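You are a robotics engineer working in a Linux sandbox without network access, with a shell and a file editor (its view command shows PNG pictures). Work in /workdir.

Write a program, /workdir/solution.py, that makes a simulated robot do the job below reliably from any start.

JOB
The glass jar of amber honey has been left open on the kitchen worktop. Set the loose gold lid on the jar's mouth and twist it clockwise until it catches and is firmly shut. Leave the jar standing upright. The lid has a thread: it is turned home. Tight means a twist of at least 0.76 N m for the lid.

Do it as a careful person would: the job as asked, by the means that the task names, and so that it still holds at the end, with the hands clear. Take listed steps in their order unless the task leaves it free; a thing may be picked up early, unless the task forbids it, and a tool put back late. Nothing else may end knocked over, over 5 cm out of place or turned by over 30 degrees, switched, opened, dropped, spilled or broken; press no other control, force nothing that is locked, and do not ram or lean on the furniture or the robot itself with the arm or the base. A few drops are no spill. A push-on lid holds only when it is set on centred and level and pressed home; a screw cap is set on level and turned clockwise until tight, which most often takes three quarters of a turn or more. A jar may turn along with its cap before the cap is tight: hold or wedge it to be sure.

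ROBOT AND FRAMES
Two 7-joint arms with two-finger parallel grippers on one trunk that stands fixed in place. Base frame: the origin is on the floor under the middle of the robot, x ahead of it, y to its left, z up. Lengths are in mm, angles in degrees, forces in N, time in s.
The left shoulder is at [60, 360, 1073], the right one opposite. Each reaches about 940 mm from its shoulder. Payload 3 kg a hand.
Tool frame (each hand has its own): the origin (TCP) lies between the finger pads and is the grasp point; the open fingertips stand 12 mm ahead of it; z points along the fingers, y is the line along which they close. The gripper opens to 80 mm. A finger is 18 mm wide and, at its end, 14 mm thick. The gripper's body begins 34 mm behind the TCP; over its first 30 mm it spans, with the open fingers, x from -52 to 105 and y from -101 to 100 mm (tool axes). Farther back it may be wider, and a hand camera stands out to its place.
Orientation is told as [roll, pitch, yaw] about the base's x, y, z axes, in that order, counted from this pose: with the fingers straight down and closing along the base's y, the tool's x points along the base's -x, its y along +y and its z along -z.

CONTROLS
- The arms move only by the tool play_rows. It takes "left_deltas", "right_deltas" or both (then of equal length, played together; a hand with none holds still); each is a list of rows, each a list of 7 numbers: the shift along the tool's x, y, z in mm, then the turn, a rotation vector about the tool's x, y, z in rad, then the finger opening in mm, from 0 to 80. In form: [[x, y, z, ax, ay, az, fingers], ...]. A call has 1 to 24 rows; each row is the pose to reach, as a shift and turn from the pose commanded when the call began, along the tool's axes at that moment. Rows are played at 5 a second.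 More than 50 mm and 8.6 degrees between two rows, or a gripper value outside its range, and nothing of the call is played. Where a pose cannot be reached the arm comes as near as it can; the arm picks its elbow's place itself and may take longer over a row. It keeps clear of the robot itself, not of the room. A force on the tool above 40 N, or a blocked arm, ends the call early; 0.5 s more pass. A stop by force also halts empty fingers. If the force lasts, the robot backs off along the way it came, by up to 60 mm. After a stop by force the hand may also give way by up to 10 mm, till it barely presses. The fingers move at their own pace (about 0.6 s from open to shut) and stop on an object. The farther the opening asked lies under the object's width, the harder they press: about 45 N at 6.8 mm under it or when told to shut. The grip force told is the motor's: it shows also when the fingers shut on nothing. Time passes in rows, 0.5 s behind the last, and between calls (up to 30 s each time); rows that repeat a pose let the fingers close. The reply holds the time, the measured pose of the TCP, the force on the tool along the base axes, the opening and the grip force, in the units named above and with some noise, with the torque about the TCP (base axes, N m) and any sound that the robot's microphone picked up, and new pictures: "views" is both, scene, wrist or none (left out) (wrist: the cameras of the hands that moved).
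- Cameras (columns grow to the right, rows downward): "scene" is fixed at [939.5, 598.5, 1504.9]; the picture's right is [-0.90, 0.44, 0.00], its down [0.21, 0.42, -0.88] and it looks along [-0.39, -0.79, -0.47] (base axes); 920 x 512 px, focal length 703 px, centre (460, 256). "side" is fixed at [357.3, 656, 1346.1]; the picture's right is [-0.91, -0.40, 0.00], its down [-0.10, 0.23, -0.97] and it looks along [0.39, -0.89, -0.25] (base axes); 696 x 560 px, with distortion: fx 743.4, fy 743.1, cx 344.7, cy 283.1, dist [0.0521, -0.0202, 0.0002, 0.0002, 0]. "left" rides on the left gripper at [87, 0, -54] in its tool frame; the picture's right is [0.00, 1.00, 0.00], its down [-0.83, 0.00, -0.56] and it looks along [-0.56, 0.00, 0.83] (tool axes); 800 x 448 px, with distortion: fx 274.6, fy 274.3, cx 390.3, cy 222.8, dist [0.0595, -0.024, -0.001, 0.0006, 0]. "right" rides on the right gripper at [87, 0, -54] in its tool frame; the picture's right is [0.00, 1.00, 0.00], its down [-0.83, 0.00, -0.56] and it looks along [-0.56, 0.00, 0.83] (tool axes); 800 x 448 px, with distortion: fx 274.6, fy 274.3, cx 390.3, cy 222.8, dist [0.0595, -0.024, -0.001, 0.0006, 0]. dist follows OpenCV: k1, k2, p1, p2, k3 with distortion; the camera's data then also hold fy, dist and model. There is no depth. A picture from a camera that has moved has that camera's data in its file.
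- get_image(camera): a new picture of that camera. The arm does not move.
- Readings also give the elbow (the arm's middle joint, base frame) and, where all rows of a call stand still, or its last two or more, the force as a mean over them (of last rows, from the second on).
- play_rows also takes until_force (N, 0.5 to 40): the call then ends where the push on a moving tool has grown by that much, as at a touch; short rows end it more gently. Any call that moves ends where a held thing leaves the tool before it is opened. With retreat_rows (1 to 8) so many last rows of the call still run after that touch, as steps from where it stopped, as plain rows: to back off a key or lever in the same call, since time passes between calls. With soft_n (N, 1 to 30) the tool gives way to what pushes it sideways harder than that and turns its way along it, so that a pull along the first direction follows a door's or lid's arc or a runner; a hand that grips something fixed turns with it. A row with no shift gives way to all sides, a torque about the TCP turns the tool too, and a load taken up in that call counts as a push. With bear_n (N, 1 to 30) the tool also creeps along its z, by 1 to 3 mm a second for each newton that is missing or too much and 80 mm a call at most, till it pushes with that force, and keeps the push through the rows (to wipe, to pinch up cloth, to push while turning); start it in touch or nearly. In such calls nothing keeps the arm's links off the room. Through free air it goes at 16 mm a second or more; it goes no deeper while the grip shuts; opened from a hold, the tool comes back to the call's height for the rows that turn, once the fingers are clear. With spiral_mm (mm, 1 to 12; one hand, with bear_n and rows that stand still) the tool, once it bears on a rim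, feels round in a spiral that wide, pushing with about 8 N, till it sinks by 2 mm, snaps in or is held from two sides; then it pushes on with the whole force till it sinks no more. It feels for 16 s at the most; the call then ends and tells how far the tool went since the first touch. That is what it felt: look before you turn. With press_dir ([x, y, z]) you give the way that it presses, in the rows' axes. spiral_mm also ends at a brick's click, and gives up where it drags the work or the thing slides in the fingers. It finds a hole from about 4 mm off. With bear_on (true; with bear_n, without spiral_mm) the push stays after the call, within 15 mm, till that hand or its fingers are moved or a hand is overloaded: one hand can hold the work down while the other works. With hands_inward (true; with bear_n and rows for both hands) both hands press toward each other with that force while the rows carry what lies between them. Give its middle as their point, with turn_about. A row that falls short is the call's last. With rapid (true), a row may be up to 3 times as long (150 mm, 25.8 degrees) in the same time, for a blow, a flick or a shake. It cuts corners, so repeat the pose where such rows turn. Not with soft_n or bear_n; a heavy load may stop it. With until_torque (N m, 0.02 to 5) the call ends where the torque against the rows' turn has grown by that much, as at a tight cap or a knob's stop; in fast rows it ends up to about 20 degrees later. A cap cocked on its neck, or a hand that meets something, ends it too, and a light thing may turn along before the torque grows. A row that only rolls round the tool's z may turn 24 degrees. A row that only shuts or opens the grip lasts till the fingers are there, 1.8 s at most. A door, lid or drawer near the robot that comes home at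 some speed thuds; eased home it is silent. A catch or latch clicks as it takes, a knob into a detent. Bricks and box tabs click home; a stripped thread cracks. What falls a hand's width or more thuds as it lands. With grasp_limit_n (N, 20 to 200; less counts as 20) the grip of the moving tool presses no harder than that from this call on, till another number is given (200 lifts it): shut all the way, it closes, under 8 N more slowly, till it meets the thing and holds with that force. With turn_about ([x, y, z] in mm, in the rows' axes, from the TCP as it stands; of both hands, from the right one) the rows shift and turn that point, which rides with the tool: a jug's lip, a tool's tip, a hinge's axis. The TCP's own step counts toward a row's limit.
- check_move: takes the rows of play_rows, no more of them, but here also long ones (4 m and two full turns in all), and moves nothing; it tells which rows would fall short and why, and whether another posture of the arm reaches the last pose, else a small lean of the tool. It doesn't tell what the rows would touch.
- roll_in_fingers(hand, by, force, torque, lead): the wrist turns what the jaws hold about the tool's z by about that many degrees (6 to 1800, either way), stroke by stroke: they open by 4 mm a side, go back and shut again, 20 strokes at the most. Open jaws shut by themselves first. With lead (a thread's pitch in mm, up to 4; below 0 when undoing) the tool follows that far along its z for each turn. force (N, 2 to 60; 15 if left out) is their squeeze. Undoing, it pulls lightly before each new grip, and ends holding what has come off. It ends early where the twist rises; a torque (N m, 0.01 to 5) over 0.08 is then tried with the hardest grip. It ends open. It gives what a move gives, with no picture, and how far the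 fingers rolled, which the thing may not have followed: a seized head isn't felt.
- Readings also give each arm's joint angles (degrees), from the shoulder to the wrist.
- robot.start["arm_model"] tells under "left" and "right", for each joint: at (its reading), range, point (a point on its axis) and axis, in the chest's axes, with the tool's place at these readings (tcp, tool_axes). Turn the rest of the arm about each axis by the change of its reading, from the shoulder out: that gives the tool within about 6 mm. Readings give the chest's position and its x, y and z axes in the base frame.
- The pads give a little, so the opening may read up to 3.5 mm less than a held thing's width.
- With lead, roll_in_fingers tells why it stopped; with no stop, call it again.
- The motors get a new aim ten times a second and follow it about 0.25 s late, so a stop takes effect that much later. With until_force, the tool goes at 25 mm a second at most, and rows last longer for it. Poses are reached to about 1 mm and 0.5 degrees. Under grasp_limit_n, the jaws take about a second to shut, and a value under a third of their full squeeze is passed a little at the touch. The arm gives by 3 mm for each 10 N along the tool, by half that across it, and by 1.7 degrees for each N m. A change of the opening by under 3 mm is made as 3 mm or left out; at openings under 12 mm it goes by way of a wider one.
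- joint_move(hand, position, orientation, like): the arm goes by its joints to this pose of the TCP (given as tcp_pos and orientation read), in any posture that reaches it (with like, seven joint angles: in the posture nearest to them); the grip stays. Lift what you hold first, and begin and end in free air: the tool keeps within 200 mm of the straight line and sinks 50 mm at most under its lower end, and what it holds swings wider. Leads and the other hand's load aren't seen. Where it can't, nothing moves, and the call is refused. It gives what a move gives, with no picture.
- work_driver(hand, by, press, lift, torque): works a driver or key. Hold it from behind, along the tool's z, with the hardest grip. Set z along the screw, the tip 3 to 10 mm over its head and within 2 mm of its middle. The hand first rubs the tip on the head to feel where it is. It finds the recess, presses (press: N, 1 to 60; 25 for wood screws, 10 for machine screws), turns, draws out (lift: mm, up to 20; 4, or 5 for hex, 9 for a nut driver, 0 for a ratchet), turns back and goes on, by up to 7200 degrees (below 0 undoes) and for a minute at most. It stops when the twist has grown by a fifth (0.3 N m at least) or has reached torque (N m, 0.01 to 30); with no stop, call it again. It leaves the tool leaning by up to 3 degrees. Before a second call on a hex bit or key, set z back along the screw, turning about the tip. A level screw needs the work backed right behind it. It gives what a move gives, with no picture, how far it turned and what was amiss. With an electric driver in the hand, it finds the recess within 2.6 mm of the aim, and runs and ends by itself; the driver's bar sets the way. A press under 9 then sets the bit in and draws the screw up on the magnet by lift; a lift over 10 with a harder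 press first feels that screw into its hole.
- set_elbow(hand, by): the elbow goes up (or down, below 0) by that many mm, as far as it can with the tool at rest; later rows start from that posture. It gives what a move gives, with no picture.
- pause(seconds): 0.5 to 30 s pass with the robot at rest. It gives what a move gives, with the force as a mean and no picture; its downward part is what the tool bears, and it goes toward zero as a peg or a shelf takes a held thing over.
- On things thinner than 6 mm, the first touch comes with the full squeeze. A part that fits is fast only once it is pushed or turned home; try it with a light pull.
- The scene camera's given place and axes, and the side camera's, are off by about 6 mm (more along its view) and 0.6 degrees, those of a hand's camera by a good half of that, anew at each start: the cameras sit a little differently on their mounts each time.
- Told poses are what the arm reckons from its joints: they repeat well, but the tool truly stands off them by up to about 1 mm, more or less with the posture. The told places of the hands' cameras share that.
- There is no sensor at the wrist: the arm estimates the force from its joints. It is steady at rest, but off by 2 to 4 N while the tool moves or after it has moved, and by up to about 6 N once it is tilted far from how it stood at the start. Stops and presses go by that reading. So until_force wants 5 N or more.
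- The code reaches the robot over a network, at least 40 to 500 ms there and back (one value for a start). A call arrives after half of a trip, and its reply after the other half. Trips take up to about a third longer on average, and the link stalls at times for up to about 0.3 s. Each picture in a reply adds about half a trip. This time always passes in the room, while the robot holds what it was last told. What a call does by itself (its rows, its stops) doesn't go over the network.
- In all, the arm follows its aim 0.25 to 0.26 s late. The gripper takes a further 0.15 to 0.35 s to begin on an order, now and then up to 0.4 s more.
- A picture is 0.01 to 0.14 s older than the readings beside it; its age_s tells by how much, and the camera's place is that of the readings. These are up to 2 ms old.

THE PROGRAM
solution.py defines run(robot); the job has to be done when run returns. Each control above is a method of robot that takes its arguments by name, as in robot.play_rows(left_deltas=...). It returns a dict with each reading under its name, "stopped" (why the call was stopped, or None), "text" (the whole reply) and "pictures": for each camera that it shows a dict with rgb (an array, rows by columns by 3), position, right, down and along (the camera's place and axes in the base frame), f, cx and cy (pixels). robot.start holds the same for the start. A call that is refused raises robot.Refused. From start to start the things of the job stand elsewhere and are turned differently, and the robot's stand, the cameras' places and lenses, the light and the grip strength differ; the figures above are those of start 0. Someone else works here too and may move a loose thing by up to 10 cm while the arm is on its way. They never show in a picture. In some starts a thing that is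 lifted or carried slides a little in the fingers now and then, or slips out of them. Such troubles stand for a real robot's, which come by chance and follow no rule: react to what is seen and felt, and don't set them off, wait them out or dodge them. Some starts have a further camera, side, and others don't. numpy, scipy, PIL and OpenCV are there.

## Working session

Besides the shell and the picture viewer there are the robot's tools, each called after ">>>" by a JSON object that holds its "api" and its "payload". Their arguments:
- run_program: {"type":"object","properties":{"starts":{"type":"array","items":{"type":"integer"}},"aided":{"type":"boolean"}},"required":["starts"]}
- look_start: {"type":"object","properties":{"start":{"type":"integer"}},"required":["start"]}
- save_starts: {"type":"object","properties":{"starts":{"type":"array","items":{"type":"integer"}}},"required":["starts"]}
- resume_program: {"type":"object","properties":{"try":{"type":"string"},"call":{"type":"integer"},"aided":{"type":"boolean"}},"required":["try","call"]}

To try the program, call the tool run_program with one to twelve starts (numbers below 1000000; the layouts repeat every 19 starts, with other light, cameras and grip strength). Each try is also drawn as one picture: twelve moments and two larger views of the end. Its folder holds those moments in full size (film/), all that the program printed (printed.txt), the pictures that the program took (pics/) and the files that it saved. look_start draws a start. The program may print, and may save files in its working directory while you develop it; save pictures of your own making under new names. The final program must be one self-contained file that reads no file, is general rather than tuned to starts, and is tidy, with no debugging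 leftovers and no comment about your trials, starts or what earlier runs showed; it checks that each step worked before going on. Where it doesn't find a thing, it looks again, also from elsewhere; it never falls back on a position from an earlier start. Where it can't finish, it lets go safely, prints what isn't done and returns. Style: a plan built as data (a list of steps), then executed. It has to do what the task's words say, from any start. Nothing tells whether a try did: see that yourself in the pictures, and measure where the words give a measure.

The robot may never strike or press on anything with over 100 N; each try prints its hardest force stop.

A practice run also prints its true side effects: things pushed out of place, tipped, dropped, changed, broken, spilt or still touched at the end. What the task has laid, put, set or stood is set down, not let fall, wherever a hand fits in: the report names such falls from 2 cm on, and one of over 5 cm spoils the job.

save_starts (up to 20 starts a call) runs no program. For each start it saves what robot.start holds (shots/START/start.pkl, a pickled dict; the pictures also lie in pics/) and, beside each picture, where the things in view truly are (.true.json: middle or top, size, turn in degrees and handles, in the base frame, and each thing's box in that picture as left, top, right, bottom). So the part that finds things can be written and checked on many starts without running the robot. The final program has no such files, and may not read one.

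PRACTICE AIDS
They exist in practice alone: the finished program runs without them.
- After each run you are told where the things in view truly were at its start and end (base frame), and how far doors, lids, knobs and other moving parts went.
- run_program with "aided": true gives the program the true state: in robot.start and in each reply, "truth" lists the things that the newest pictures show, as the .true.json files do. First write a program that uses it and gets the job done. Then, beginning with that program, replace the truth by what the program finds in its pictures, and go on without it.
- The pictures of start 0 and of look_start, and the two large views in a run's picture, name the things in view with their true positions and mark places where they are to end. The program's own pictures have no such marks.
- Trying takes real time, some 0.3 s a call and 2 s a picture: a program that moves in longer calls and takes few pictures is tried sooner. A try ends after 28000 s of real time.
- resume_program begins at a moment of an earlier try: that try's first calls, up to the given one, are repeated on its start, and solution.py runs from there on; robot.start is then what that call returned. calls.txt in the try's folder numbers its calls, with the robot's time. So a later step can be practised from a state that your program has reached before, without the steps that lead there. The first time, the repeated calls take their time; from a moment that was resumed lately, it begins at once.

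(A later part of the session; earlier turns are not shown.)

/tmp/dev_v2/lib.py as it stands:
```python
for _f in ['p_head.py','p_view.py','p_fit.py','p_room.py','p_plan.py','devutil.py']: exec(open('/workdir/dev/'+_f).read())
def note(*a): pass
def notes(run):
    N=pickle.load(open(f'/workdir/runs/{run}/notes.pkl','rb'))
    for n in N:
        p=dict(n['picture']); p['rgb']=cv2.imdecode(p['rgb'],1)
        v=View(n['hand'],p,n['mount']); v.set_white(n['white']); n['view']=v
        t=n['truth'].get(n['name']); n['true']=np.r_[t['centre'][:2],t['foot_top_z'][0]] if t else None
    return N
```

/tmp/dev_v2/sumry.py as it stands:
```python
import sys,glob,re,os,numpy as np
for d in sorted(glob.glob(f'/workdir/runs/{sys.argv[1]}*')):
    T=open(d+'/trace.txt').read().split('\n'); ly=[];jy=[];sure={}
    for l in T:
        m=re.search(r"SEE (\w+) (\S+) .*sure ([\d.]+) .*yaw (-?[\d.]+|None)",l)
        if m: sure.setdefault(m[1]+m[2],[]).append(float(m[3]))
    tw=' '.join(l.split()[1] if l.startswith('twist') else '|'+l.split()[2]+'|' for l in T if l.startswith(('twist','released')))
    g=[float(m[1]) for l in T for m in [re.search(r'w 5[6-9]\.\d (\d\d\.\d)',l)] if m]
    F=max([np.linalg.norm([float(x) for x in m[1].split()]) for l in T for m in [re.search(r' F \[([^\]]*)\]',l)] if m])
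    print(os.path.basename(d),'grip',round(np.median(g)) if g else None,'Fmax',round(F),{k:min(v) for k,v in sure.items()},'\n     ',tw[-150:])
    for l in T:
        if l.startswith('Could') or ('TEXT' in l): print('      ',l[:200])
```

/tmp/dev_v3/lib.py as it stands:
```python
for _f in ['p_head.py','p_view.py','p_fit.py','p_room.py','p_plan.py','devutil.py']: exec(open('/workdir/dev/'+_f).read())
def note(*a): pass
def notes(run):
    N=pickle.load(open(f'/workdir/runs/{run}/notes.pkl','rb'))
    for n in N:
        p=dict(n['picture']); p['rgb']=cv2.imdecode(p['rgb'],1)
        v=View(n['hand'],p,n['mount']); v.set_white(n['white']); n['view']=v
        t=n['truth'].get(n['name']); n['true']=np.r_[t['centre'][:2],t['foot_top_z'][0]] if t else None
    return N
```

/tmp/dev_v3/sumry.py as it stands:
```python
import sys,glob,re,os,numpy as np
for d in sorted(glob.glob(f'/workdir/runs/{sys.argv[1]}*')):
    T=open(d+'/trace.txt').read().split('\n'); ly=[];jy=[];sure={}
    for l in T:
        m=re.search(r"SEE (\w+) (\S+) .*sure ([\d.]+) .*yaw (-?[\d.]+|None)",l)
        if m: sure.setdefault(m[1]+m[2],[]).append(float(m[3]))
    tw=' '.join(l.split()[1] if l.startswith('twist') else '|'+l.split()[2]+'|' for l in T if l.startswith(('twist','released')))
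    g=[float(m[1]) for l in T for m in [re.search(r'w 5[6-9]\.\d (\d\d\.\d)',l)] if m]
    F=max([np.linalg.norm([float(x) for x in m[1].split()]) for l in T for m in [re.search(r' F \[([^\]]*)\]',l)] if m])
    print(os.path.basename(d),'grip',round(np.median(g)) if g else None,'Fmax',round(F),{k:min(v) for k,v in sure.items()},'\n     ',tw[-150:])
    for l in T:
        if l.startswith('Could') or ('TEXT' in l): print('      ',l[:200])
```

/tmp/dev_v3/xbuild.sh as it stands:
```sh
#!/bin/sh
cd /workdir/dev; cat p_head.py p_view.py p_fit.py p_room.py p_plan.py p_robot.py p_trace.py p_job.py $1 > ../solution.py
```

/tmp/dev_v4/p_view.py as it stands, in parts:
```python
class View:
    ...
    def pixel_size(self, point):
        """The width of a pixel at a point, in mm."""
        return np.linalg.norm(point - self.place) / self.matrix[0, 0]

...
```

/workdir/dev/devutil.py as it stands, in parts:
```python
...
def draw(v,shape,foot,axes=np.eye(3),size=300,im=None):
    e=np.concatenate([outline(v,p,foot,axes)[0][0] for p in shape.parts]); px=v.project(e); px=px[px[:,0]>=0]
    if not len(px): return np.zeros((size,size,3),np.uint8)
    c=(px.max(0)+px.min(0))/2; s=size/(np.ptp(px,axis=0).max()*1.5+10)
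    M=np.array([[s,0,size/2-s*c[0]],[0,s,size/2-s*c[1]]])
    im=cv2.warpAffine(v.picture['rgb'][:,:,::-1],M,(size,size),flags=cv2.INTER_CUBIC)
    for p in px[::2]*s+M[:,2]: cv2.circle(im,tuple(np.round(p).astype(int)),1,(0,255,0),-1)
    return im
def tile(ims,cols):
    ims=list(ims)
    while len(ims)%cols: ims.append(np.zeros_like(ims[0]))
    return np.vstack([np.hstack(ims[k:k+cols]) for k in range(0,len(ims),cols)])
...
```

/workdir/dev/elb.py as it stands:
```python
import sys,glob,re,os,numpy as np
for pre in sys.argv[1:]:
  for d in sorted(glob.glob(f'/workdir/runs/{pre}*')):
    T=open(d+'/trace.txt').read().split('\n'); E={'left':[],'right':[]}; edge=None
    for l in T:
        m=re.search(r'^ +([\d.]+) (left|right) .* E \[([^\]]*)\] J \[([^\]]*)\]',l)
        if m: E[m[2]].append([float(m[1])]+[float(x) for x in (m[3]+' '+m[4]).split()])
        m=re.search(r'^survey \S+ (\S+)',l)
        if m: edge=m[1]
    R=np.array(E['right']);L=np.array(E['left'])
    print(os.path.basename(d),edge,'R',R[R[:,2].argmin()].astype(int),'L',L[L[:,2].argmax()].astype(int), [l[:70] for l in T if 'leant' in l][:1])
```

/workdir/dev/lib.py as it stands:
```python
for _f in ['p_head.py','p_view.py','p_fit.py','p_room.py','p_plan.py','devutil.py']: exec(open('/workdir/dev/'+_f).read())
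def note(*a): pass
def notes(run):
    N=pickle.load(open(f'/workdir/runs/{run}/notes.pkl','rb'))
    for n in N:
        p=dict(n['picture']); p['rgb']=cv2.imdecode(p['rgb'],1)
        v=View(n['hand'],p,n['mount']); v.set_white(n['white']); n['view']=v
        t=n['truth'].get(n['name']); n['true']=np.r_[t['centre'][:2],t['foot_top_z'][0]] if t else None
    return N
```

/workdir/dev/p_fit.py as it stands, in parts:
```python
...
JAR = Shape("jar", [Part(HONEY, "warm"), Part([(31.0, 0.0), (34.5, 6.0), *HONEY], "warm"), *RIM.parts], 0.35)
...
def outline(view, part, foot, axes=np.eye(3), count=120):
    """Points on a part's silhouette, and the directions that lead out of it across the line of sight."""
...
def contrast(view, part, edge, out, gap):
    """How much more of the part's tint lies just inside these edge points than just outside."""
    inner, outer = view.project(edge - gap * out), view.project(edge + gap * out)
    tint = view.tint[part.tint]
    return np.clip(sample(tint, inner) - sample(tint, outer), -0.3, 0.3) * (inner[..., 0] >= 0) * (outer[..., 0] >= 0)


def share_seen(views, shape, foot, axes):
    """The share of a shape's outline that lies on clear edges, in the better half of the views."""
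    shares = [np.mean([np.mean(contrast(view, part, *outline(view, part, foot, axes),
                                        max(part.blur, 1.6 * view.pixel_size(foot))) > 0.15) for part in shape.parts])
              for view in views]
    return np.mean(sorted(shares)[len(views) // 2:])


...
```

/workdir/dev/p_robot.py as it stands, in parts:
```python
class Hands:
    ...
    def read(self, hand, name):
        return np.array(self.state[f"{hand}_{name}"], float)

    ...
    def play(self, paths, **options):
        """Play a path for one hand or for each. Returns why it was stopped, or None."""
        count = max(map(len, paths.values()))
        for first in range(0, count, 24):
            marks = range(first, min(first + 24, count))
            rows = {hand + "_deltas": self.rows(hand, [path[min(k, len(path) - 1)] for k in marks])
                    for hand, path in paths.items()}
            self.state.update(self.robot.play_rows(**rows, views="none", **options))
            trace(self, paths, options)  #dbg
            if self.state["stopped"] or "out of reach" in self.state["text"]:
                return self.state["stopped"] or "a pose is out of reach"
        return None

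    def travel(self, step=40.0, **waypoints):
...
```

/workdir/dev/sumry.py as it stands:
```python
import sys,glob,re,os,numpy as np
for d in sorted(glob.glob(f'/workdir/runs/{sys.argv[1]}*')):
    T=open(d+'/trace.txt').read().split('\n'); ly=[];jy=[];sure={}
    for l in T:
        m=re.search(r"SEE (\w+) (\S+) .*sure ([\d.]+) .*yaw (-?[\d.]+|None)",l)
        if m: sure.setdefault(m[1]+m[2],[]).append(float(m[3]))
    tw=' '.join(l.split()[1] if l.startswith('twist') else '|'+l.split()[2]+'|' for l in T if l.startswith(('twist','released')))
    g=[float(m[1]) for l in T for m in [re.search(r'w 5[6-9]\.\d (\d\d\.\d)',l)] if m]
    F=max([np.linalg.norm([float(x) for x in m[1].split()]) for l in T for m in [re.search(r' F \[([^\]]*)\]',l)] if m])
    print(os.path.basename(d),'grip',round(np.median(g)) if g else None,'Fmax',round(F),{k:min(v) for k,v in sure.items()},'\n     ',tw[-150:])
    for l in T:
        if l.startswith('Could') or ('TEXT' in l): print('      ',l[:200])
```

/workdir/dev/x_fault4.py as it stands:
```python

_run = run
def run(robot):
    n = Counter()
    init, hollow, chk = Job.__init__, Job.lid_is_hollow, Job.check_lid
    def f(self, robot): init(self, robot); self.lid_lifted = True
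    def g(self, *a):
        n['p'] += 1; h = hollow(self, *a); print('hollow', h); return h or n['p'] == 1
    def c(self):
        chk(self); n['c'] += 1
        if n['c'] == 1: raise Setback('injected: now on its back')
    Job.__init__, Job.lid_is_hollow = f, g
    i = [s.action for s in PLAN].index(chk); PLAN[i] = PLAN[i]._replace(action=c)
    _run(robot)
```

```bash
cd /workdir/runs; for r in 011_start1 018_start12 018_start13 021_start7 030_start2; do echo "## $r"; grep -B2 -A2 "out of reach" $r/trace.txt | cut -c1-260 | head -12; done
```

```text
## 011_start1
   157.7 left  [ 727.1  -61.1 1006.8  -82.2   22. ] err [ 0.3 -0.1  0.   0.3  0.1] F [ 5.   1.2 -4.3] Tz 1.08 -0.4 w 57.8 46.8 
twist 1.04
   TEXT ["left hand out of reach, approached as far as the arm can: row 1 (row 1: the arm can't take that pose from this posture; short by 0.0 mm and 3.0 degrees)"]
   161.9 left  [ 727.3  -61.1 1006.8  -81.2   22.2] err [0.3 0.  0.  1.  0.2] F [-0.1 -0.2 -2.1] Tz 0.06 0.72 w 71.6 0.0 
released 1.02 1.03
## 018_start12
   156.7 left  [ 693.6 -100.8 1007.9  -72.8   22.1] err [-0.2 -0.3  0.3 -0.1  0.1] F [4.3 5.4 0.5] Tz 1.44 -0.79 w 58.0 43.9 
twist 1.2
   TEXT ["left hand out of reach, approached as far as the arm can: row 1 (row 1: the arm can't take that pose from this posture; short by 0.0 mm and 4.0 degrees)"]
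   158.6 left  [ 693.2 -100.3 1007.9  -71.4   22.2] err [-0.4  0.5  0.   1.4  0.1] F [ 0.5  0.3 -0.2] Tz 0.03 0.64 w 71.6 0.1 
released 1.2 1.32
## 018_start13
   167.8 left  [ 654.8 -102.1 1007.2  -76.2   21.8] err [ 0.4  0.2  0.2  0.2 -0.3] F [4.  2.9 2.8] Tz 1.11 -1.11 w 57.8 35.0 
twist 1.18
   TEXT ["left hand out of reach, approached as far as the arm can: row 1 (row 1: the arm can't take that pose from this posture; short by 0.0 mm and 3.0 degrees)", 'head pan, tilt: [2.1, 37.5]']
   170.0 left  [ 654.6 -101.4 1007.   -75.1   21.8] err [-0.2  0.7 -0.2  1.1  0. ] F [-0.3  1.4  1.8] Tz -0.18 0.21 w 71.8 0.0 
   TEXT ['head pan, tilt: [2.1, 37.5]']
## 021_start7
   312.8 left  [ 673.4 -100.2 1007.4  -72.4   22.2] err [ 0.3 -0.   0.2  0.1  0.3] F [1.  4.3 2.6] Tz 1.23 -0.97 w 57.6 43.6 
twist 1.26
   TEXT ["left hand out of reach, approached as far as the arm can: row 1 (row 1: the arm can't take that pose from this posture; short by 0.0 mm and 3.0 degrees)"]
   315.2 left  [ 673.4  -99.8 1007.6  -71.3   22.3] err [0.  0.4 0.2 1.1 0.1] F [-0.8 -1.5  2.7] Tz 0.04 0.24 w 71.6 0.1 
released 1.26 1.23
## 030_start2
   344.0 left  [ 710.   -70.6 1007.2  -61.2   22.2    0.1] err [ 0.5  0.2  0.2  0.5 -0.   0.1] F [5.4 0.5 4.5] Tz 1.28 -1.3 w 57.7 35.6 E [ 274  228 1282] J [ 31  36   1  83  15  43 -38] 
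twist 1.32
   TEXT ["left hand out of reach, approached as far as the arm can: row 1 (row 1: the arm can't take that pose from this posture; short by 0.0 mm and 3.0 degrees)"]
   346.1 left  [ 710.   -70.  1006.9  -60.1   22.    -0.2] err [ 0.   0.6 -0.3  1.1 -0.2 -0.3] F [3.4 0.6 1.5] Tz -0.08 -0.05 w 71.7 0.0 E [ 273  228 1282] J [ 32  36   0  83  15  43 -37] 
released 1.32 1.32
```

```bash
cd /workdir/dev; python3 - <<'EOF'
def sub(f,a,b):
    s=open(f).read(); assert s.count(a)==1,(f,a,s.count(a)); open(f,'w').write(s.replace(a,b))
sub('p_robot.py','''                return self.state["stopped"] or "a pose is out of reach"
        return None
''','''                break
        return self.state["stopped"]
''')
EOF
./xbuild.sh x_fault4.py; python3 -m py_compile ../solution.py
```

```text
(no output)
```

>>> {"api": "run_program", "payload": {"starts": [5,3,8,18,14,16], "aided": true}}

```text
start 5: the program ran to its end; ended at 386 s after 185 calls; force stops 0; side effects: none; picture: runs/034_start5/film.png
truly, at the start (base frame, mm): honey jar middle [600.0, -65.0, 958.0], turned 179.0 degrees; lid middle [738.0, 230.0, 1111.0], turned -100.0 degrees; wall cupboard light button middle [833.0, 400.0, 1406.0], slid to -0.0 (shut 0.0, open 2.0); shelf stable milk carton middle [738.0, 230.0, 1011.0], turned -100.0 degrees; tumbler middle [719.0, -330.0, 956.0], turned 90.0 degrees; lid middle [847.0, -270.0, 1030.0], turned -80.0 degrees; lid middle [499.0, 40.0, 917.0], turned 90.0 degrees; kettle lid middle [928.0, 65.0, 1125.0], turned to -0.0 degrees (shut 0.0, open 82.0); cocoa tin middle [847.0, -270.0, 973.0], turned -80.0 degrees
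truly, at the end (base frame, mm): honey jar middle [602.0, -65.0, 958.0], turned 178.0 degrees; lid middle [738.0, 230.0, 1111.0], turned -100.0 degrees; shelf stable milk carton middle [738.0, 230.0, 1011.0], turned -100.0 degrees; lid middle [602.0, -65.0, 1003.0], turned 155.0 degrees; tumbler middle [719.0, -330.0, 956.0], turned 90.0 degrees; lid middle [847.0, -270.0, 1030.0], turned -80.0 degrees; cocoa tin middle [847.0, -270.0, 973.0], turned -80.0 degrees; wall cupboard light button middle [833.0, 400.0, 1406.0], slid to -0.0 (shut 0.0, open 2.0); kettle lid middle [928.0, 65.0, 1125.0], turned to -0.0 degrees (shut 0.0, open 82.0); kettle switch middle [831.0, 13.0, 948.0], turned to 0.0 degrees (shut 0.0, open 14.0); kettle middle [928.0, 37.0, 1024.0], turned -90.0 degrees
truly, parts that move: wall cupboard light button slides from 0 (shut) to 2 (open) mm: -0 at the start, -0 to -0 on the way, -0 at the end; kettle lid turns from 0 (shut) to 82 (open) degrees: -0 at the start, -0 to -0 on the way, -0 at the end; kettle switch turns from 0 (shut) to 14 (open) degrees: 0 at the start, 0 to 0 on the way, 0 at the end; kitchen unit cupboard door turns from 0 (shut) to 94 (open) degrees: 0 at the start, 0 to 0 on the way, 0 at the end
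hollow False
Could not see that the lid lies right side up: the move was stopped: stopped in row 21 (right hand): the arm was blocked (forearm on something outside); the commanded pose is now the measured one.
Could not take the hands clear: the move was stopped: stopped in row 5 (right hand): the arm was blocked (forearm on something outside); the commanded pose is now the measured one.
hollow True
Could not see that the lid lies right side up: injected: now on its back.
hollow False
The jar stands upright, and its lid is shut with a twist of 1.24 N m.

start 3: the program ran to its end; ended at 374 s after 164 calls; force stops 0; side effects: none; picture: runs/034_start3/film.png
truly, at the start (base frame, mm): honey jar middle [803.0, 113.0, 958.0], turned -7.0 degrees; lid middle [788.0, 230.0, 1111.0], turned -100.0 degrees; shelf stable milk carton middle [788.0, 230.0, 1011.0], turned -100.0 degrees; lid middle [680.0, 140.0, 917.0], turned 90.0 degrees
truly, at the end (base frame, mm): honey jar middle [655.0, -43.0, 958.0], turned -9.0 degrees; lid middle [788.0, 230.0, 1111.0], turned -100.0 degrees; shelf stable milk carton middle [788.0, 230.0, 1011.0], turned -100.0 degrees; lid middle [655.0, -43.0, 1003.0], turned -153.0 degrees; tumbler middle [900.0, -230.0, 956.0], turned 90.0 degrees; kettle lid middle [979.0, 65.0, 1125.0], turned to -0.0 degrees (shut 0.0, open 82.0); kettle switch middle [881.0, 12.0, 948.0], turned to 0.0 degrees (shut 0.0, open 14.0)
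truly, parts that move: kettle lid turns from 0 (shut) to 82 (open) degrees: -0 at the start, -0 to -0 on the way, -0 at the end; kettle switch turns from 0 (shut) to 14 (open) degrees: 0 at the start, 0 to 0 on the way, 0 at the end; kitchen unit cupboard door turns from 0 (shut) to 94 (open) degrees: 0 at the start, 0 to 0 on the way, 0 at the end
hollow False
Could not see that the lid lies right side up: injected: now on its back.
hollow True
The jar stands upright, and its lid is shut with a twist of 1.14 N m.

start 8: the program ran to its end; ended at 345 s after 160 calls; force stops 0; side effects: none; picture: runs/034_start8/film.png
truly, at the start (base frame, mm): honey jar middle [791.0, 65.0, 958.0], turned 39.0 degrees; lid middle [788.0, 230.0, 1111.0], turned -100.0 degrees; lid middle [570.0, 40.0, 917.0], turned 90.0 degrees; shelf stable milk carton middle [788.0, 230.0, 1011.0], turned -100.0 degrees; tumbler middle [790.0, -330.0, 956.0], turned 90.0 degrees
truly, at the end (base frame, mm): honey jar middle [627.0, -69.0, 958.0], turned 38.0 degrees; lid middle [788.0, 230.0, 1111.0], turned -100.0 degrees; lid middle [627.0, -69.0, 1003.0], turned -167.0 degrees; shelf stable milk carton middle [788.0, 230.0, 1011.0], turned -100.0 degrees; tumbler middle [790.0, -330.0, 956.0], turned 90.0 degrees; lid middle [918.0, -270.0, 1030.0], turned -80.0 degrees; cocoa tin middle [918.0, -270.0, 973.0], turned -80.0 degrees; kettle lid middle [978.0, 65.0, 1125.0], turned to -0.0 degrees (shut 0.0, open 82.0); kettle switch middle [881.0, 13.0, 948.0], turned to 0.0 degrees (shut 0.0, open 14.0)
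truly, parts that move: kettle lid turns from 0 (shut) to 82 (open) degrees: -0 at the start, -0 to -0 on the way, -0 at the end; kettle switch turns from 0 (shut) to 14 (open) degrees: 0 at the start, 0 to 0 on the way, 0 at the end; kitchen unit cupboard door turns from 0 (shut) to 94 (open) degrees: 0 at the start, 0 to 0 on the way, 0 at the end
hollow False
Could not see that the lid lies right side up: injected: now on its back.
hollow True
The jar stands upright, and its lid is shut with a twist of 1.16 N m.

start 18: the program ran to its end; ended at 452 s after 187 calls; force stops 0; side effects: none; picture: runs/034_start18/film.png
truly, at the start (base frame, mm): honey jar middle [626.0, -100.0, 958.0], turned 106.0 degrees; lid middle [738.0, 230.0, 1111.0], turned -100.0 degrees; shelf stable milk carton middle [738.0, 230.0, 1011.0], turned -100.0 degrees; lid middle [531.0, 40.0, 917.0], turned 90.0 degrees; wall cupboard light button middle [833.0, 400.0, 1406.0], slid to -0.0 (shut 0.0, open 2.0); lid middle [879.0, -270.0, 1030.0], turned -80.0 degrees; tumbler middle [751.0, -330.0, 956.0], turned 90.0 degrees; kettle lid middle [928.0, 65.0, 1125.0], turned to -0.0 degrees (shut 0.0, open 82.0); cocoa tin middle [879.0, -270.0, 973.0], turned -80.0 degrees
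truly, at the end (base frame, mm): honey jar middle [578.0, -68.0, 958.0], turned 100.0 degrees; lid middle [738.0, 230.0, 1111.0], turned -100.0 degrees; shelf stable milk carton middle [738.0, 230.0, 1011.0], turned -100.0 degrees; lid middle [578.0, -68.0, 1003.0], turned 93.0 degrees; tumbler middle [751.0, -330.0, 956.0], turned 90.0 degrees; lid middle [879.0, -270.0, 1030.0], turned -80.0 degrees; cocoa tin middle [879.0, -270.0, 973.0], turned -80.0 degrees; wall cupboard light button middle [833.0, 400.0, 1406.0], slid to -0.0 (shut 0.0, open 2.0); kettle lid middle [928.0, 65.0, 1125.0], turned to -0.0 degrees (shut 0.0, open 82.0); kettle switch middle [831.0, 13.0, 948.0], turned to 0.0 degrees (shut 0.0, open 14.0); kettle middle [928.0, 37.0, 1024.0], turned -90.0 degrees
truly, parts that move: wall cupboard light button slides from 0 (shut) to 2 (open) mm: -0 at the start, -0 to -0 on the way, -0 at the end; kettle lid turns from 0 (shut) to 82 (open) degrees: -0 at the start, -0 to -0 on the way, -0 at the end; kettle switch turns from 0 (shut) to 14 (open) degrees: 0 at the start, 0 to 0 on the way, 0 at the end; kitchen unit cupboard door turns from 0 (shut) to 94 (open) degrees: 0 at the start, 0 to 0 on the way, 0 at the end
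hollow False
Could not see that the lid lies right side up: injected: now on its back.
hollow True
Could not see that the lid lies right side up: the move was stopped: stopped in row 4 (left hand): the held thing left the tool; the commanded pose is now the measured one.
hollow True
The jar stands upright, and its lid is shut with a twist of 1.17 N m.

start 14: the program ran to its end; ended at 413 s after 191 calls; force stops 0; side effects: none; picture: runs/034_start14/film.png
truly, at the start (base frame, mm): honey jar middle [755.0, -7.0, 958.0], turned -153.0 degrees; lid middle [738.0, 230.0, 1111.0], turned -100.0 degrees; shelf stable milk carton middle [738.0, 230.0, 1011.0], turned -100.0 degrees; kettle lid middle [928.0, 65.0, 1125.0], turned to -0.0 degrees (shut 0.0, open 82.0); lid middle [571.0, 40.0, 917.0], turned 90.0 degrees; tumbler middle [791.0, -330.0, 956.0], turned 90.0 degrees; kettle switch middle [831.0, 13.0, 948.0], turned to 0.0 degrees (shut 0.0, open 14.0); kettle middle [928.0, 37.0, 1024.0], turned -90.0 degrees
truly, at the end (base frame, mm): honey jar middle [574.0, -69.0, 958.0], turned -154.0 degrees; lid middle [738.0, 230.0, 1111.0], turned -100.0 degrees; shelf stable milk carton middle [738.0, 230.0, 1011.0], turned -100.0 degrees; lid middle [574.0, -69.0, 1003.0], turned -96.0 degrees; tumbler middle [791.0, -330.0, 956.0], turned 90.0 degrees; lid middle [919.0, -270.0, 1030.0], turned -80.0 degrees; kettle lid middle [928.0, 65.0, 1125.0], turned to -0.0 degrees (shut 0.0, open 82.0); cocoa tin middle [919.0, -270.0, 973.0], turned -80.0 degrees; kettle switch middle [831.0, 13.0, 948.0], turned to 0.0 degrees (shut 0.0, open 14.0); kettle middle [928.0, 37.0, 1024.0], turned -90.0 degrees
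truly, parts that move: kettle lid turns from 0 (shut) to 82 (open) degrees: -0 at the start, -0 to -0 on the way, -0 at the end; kettle switch turns from 0 (shut) to 14 (open) degrees: 0 at the start, 0 to 0 on the way, 0 at the end; kitchen unit cupboard door turns from 0 (shut) to 94 (open) degrees: 0 at the start, 0 to 0 on the way, 0 at the end
hollow False
Could not see that the lid lies right side up: the move was stopped: stopped in row 19 (right hand): the held thing left the tool; the commanded pose is now the measured one.
hollow True
Could not see that the lid lies right side up: injected: now on its back.
hollow False
The jar stands upright, and its lid is shut with a twist of 1.20 N m.

start 16: the program ran to its end; ended at 501 s after 228 calls; force stops 0; side effects: none; picture: runs/034_start16/film.png
truly, at the start (base frame, mm): honey jar middle [851.0, -103.0, 958.0], turned 119.0 degrees; lid middle [838.0, 230.0, 1111.0], turned -100.0 degrees; shelf stable milk carton middle [838.0, 230.0, 1011.0], turned -100.0 degrees; lid middle [730.0, 143.0, 917.0], turned 90.0 degrees
truly, at the end (base frame, mm): honey jar middle [704.0, -69.0, 958.0], turned 110.0 degrees; lid middle [838.0, 230.0, 1111.0], turned -100.0 degrees; lid middle [704.0, -69.0, 1003.0], turned 96.0 degrees; shelf stable milk carton middle [838.0, 230.0, 1011.0], turned -100.0 degrees; tumbler middle [950.0, -227.0, 956.0], turned 90.0 degrees
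truly, parts that move: kettle lid turns from 0 (shut) to 82 (open) degrees: -0 at the start, -0 to -0 on the way, -0 at the end; kettle switch turns from 0 (shut) to 14 (open) degrees: 0 at the start, 0 to 0 on the way, 0 at the end; kitchen unit cupboard door turns from 0 (shut) to 94 (open) degrees: 0 at the start, 0 to 0 on the way, 0 at the end
hollow False
Could not see that the lid lies right side up: injected: now on its back.
hollow True
Could not see that the lid lies right side up: the move was stopped: stopped in row 11 (right hand): the held thing left the tool; the commanded pose is now the measured one.
hollow False
Could not bring the jar within reach of both hands: the jar is not where it should be.
hollow False
The jar stands upright, and its lid is shut with a twist of 1.20 N m.
```

```bash
cd /workdir/runs; grep -B10 -A8 -m1 "^Could" 034_start5/trace.txt | cut -c1-205| sed 's/Tz.*w /w /'; echo; grep -B8 -A3 "^Could not bring" 034_start16/trace.txt | cut -c1-235| sed 's/Tz.*w /w /'; cd ../dev; python3 elb.py 034_; python3 sumry.py 034_ | cut -c1-220
```

```text
    80.1 left  [ 567.2  199.6 1140.7   90.    -0.3   -0.2] err [ 0.  -0.1 -0.1  0.   0.   0. ] F [1.  0.2 0.4] w 79.4 0.1 E [ 118  366 1394] J [ 60  -7 -40 114  -4  71 111] 
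    85.5 left  [ 600.5  249.5 1179.6  -25.3   19.8    0.4] err [ 0.5 -0.5 -0.4 -0.3 -0.2  0.4] F [ 2.2  0.5 -0.1] w 79.4 0.1 E [  91  438 1389] J [ 64 -20 -49 122 -15  52  -3] 
    86.4 left  [ 599.6  250.5 1180.7  -24.6   20.    -0.2] err [-0.4  0.5  0.7  0.4  0.  -0.2] F [ 1.7  0.2 -0.7] w 79.4 0.0 E [  90  439 1388] J [ 64 -20 -48 122 -15  52  -3] 
    88.3 left  [ 599.2  250.6 1180.8  -24.7   20.3   -0.1] err [0. 0. 0. 0. 0. 0.] F [ 0.  -0.1  0.1] w 79.4 0.0 E [  72  375 1399] J [ 24 -14 -13 123   2  50 -15] 
    94.5 right [ 560.1   37.6 1118.9  -47.7   -0.2    0. ] err [  3.1 -22.4 175.9 -17.7  -0.2   0. ] F [0.3 0.5 0.1] w 57.6 41.1 E [ 164 -233 1355] J [ 66  17 -32  92  10  74  80] 
    97.3 right [556.9  59.3 942.3 -30.2   0.   -0.3] err [-0.1 -0.7 -0.7 -0.2  0.  -0.3] F [-0.9 -1.   0.4] w 57.6 42.2 E [ 187 -184 1317] J [ 64  28 -27 102  15  53  61] 
    99.1 right [557.2  59.8 924.6 -30.2  -0.   -0.1] err [ 0.3  0.5  2.6  0.  -0.   0.2] F [-1.3  1.   2.9] w 57.6 41.9 E [ 191 -179 1311] J [ 64  30 -26 103  16  51  60] 
   100.8 right [557.2  59.8 924.6 -30.1  -0.   -0.2] err [ 0.   0.   0.   0.1  0.  -0.1] F [-1.5  1.5 -0.3] w 79.6 0.0 E [ 191 -179 1311] J [ 64  30 -26 103  16  51  60] 
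   TEXT ['the right forearm leant on something, up to 42 N']
   105.5 right [ 599.2 -237.7 1176.6   21.    18.2   -0.1] err [-0.8 12.3 -3.4 -4.  -1.8 -0.1] F [-0.9 -0.9 -0.4] w 
Could not see that the lid lies right side up: the move was stopped: stopped in row 21 (right hand): the arm was blocked (forearm on something outside); the commanded pose is now the measured one
== take the hands clear
   TEXT ['the right forearm leant on something, up to 11 N']
   106.3 right [ 599.1 -237.9 1176.1   21.    18.1   -0.1] err [-0.1 -0.2 -0.5  0.  -0.1 -0. ] F [-0.9 -1.2 -0.8] w 79.6 0.1 E [  91 -414 1394] J [ 58 -16 -42 122 -11  53   0] 
   TEXT ['the right forearm leant on something, up to 43 N']
   108.6 right [ 599.6 -239.1 1177.8   22.5   18.3   -0.4] err [-0.4 10.9 -2.2 -2.5 -1.7 -0.4] F [-0.7 -3.3  0.3] w 
Could not take the hands clear: the move was stopped: stopped in row 5 (right hand): the arm was blocked (forearm on something outside); the commanded pose is now the measured one
== take the hands clear
   109.4 right [ 599.5 -238.9 1178.    22.5   18.3   -0.4] err [-0.1  0.2  0.2  0.   0.   0. ] F [-0.7 -3.1  0. ] w 79.6 0.1 E [  87 -404 1395] J [ 51 -15 -36 122  -8  53  -4] 

   281.8 left  [656.7 119.6 943.3   0.   10.    0.2] err [-0.3 -0.4 -0.6  0.   0.   0.2] F [ 0.8 -1.   1.4] w 57.9 41.3 E [ 247  316 1337] J [  6  22  18 112 -17  38  34] 
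   283.6 left  [656.9 120.  926.4   0.    9.9  -0.3] err [-0.1  0.   0.5  0.  -0.1 -0.3] F [ 0.8 -1.2  1.3] w 57.9 42.2 E [ 254  316 1332] J [  6  23  17 113 -17  36  34] 
   284.9 left  [656.9 120.1 926.5   0.    9.9  -0.3] err [0.  0.1 0.1 0.  0.  0. ] F [ 0.8 -1.2  1.3] w 79.9 0.0 E [ 254  316 1332] J [  6  23  17 113 -17  36  34] 
   288.6 left  [ 600.7  250.1 1179.3  -25.4   20.1    0.3] err [ 0.7  0.1 -0.2 -0.4  0.1  0.3] F [-0.5 -1.8 -1.7] w 79.9 0.0 E [  69  348 1399] J [  1 -13   9 123   9  51 -20] 
   289.8 left  [ 600.9  250.3 1179.1  -25.3   20.1    0.3] err [0. 0. 0. 0. 0. 0.] F [-0.6 -1.5 -1. ] w 79.9 0.0 E [  70  353 1399] J [  6 -13   4 123   7  51 -19] 
== bring the jar within reach of both hands
   293.6 right [ 792.9 -118.8 1057.4   15.1   50.    -0.2] err [-0.  -0.2 -1.1  0.1  0.  -0.2] F [-2.6 -1.4  2.3] w 79.9 0.1 E [ 287 -357 1308] J [ -8  30  25  98 -65   8  55] 
  SEE see jar [ 831.4 -103.1  909.5] sure 0.19 err [-19.6  -0.1  -0.5] tilt 0 yaw 119.0 jaryaw 119.0 axis [0. 0.] rel [-20.7  -0.3   0. ]
Could not bring the jar within reach of both hands: the jar is not where it should be
== take the hands clear
   295.0 right [ 792.9 -118.9 1057.6   15.    50.    -0.3] err [ 0.  -0.1  0.2 -0.1  0.  -0.1] F [-2.6 -1.3  2.3] w 79.9 0.1 E [ 287 -357 1308] J [ -8  30  25  98 -65   8  55] 
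   298.8 right [ 600.3 -250.9 1179.9   25.    20.1    0.4] err [ 0.3 -0.9  0.4  0.   0.1  0.4] F [-1.6 -0.6  0.9] w 79.9 0.0 E [  68 -347 1399] J [  0 -13   9 123  10  51 -20] 
034_start14 475.0 R [ 299  230 -368 1352   -7   17   10  131   90   78   33] L [ 193   93  447 1386   68  -22  -51  122  -17   52   -2] []
034_start16 575.0 R [ 383  327 -380 1260   -7   41   10   93   76   84   48] L [  90   74  380 1399   29  -14  -17  123    1   50  -14] []
034_start18 475.0 R [ 209  -61 -368 1376    8  -36    5  143    9   54  -17] L [  92   92  443 1387   66  -21  -50  122  -16   52   -2] []
034_start3 525.0 R [ 107   74 -382 1399   30  -14  -18  123    0   51  -14] L [  88   78  401 1397   44  -15  -30  123   -5   50  -10] []
034_start5 477.0 R [ 105   91 -414 1394   58  -16  -42  122  -11   53    0] L [ 196   93  444 1387   66  -21  -50  122  -16   52   -2] ["   TEXT ['the right forearm leant on something, up to 42 N']"]
034_start8 525.0 R [ 207   76 -376 1399   26  -13  -15  123    2   50  -15] L [ 188   78  396 1397   41  -15  -28  123   -3   51  -11] []
034_start14 grip 34 Fmax 8 {'findjar': 0.69, 'findlid': 0.9, 'seelid': 0.87, 'seejar': 0.45, "seejar's": 0.78, 'donelid': 0.85} 
      0.61 0.87 0.73 0.67 0.48 0.63 0.9 1.14 1.18 |1.2|
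          TEXT ['heard: thud']
       Could not see that the lid lies right side up: the move was stopped: stopped in row 19 (right hand): the held thing left the tool; the commanded pose is now the measured one
       Could not see that the lid lies right side up: injected: now on its back
034_start16 grip 42 Fmax 10 {'findjar': 0.61, 'findlid': 0.91, 'seelid': 0.86, 'seejar': 0.19, "seejar's": 0.67, 'donelid': 0.83} 
      0.64 0.69 0.56 0.86 0.6 0.73 1.06 1.19 |1.2|
       Could not see that the lid lies right side up: injected: now on its back
          TEXT ['heard: thud']
       Could not see that the lid lies right side up: the move was stopped: stopped in row 11 (right hand): the held thing left the tool; the commanded pose is now the measured one
       Could not bring the jar within reach of both hands: the jar is not where it should be
034_start18 grip 43 Fmax 9 {'findjar': 0.7, 'findlid': 0.93, 'seelid': 0.88, 'seejar': 0.69, "seejar's": 0.84, 'donelid': 0.84} 
      0.5 0.78 0.72 1.02 1.04 0.76 |1.16|
       Could not see that the lid lies right side up: injected: now on its back
       Could not see that the lid lies right side up: the move was stopped: stopped in row 4 (left hand): the held thing left the tool; the commanded pose is now the measured one
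034_start3 grip 35 Fmax 7 {'findjar': 0.59, 'findlid': 0.92, 'seelid': 0.85, 'seejar': 0.6, "seejar's": 0.88, 'donelid': 0.84} 
      0.74 0.82 0.96 0.92 0.84 0.73 0.61 0.88 1.15 1.18 |1.14|
       Could not see that the lid lies right side up: injected: now on its back
034_start5 grip 42 Fmax 11 {'findjar': 0.71, 'findlid': 0.88, 'seelid': 0.85, 'seejar': 0.7, "seejar's": 0.79, 'donelid': 0.83} 
      0.59 0.66 0.89 0.84 1.0 1.04 1.0 1.22 |1.24|
          TEXT ['the right forearm leant on something, up to 42 N']
       Could not see that the lid lies right side up: the move was stopped: stopped in row 21 (right hand): the arm was blocked (forearm on something outside); the commanded pose is now the measured one
          TEXT ['the right forearm leant on something, up to 11 N']
          TEXT ['the right forearm leant on something, up to 43 N']
       Could not take the hands clear: the move was stopped: stopped in row 5 (right hand): the arm was blocked (forearm on something outside); the commanded pose is now the measured one
       Could not see that the lid lies right side up: injected: now on its back
034_start8 grip 43 Fmax 13 {'findjar': 0.63, 'findlid': 0.91, 'seelid': 0.84, 'seejar': 0.66, "seejar's": 0.87, 'donelid': 0.84} 
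      0.6 0.66 0.82 0.84 0.97 1.14 1.16 |1.16|
       Could not see that the lid lies right side up: injected: now on its back
```

```bash
cd /workdir/dev; cat > t32.py <<'EOF'
exec(open('lib.py').read())
ims=[]
for run in ('034_start16','034_start14'):
  for n in notes(run):
    if n['shape']=='jar' and n['tag']=='see':
        v=n['view']; print(run,n['sure'],share_seen([v],JAR,n['true'],np.eye(3)),[round(float(np.mean(contrast(v,p,*outline(v,p,n['true']),max(p.blur,1.6*v.pixel_size(n['true'])))>0.15)),2) for p in JAR.parts])
        ims.append(draw(v,JAR,n['true']))
cv2.imwrite('a.png',tile(ims,4))
EOF
python3 t32.py
```

```text
034_start16 0.189336917562724 0.46630236794171226 [0.53, 0.81, 0.07]
034_start16 0.43298611111111107 0.4618055555555555 [0.53, 0.63, 0.22]
034_start16 0.6044444444444445 0.5827777777777777 [0.62, 0.68, 0.44]
034_start16 0.6777777777777777 0.5726190476190477 [0.57, 0.68, 0.48]
034_start14 0.4494708994708995 0.46388888888888885 [0.61, 0.45, 0.33]
034_start14 0.659084084084084 0.6766666666666667 [0.71, 0.84, 0.48]
034_start14 0.7462962962962963 0.4587301587301587 [0.47, 0.77, 0.14]
```

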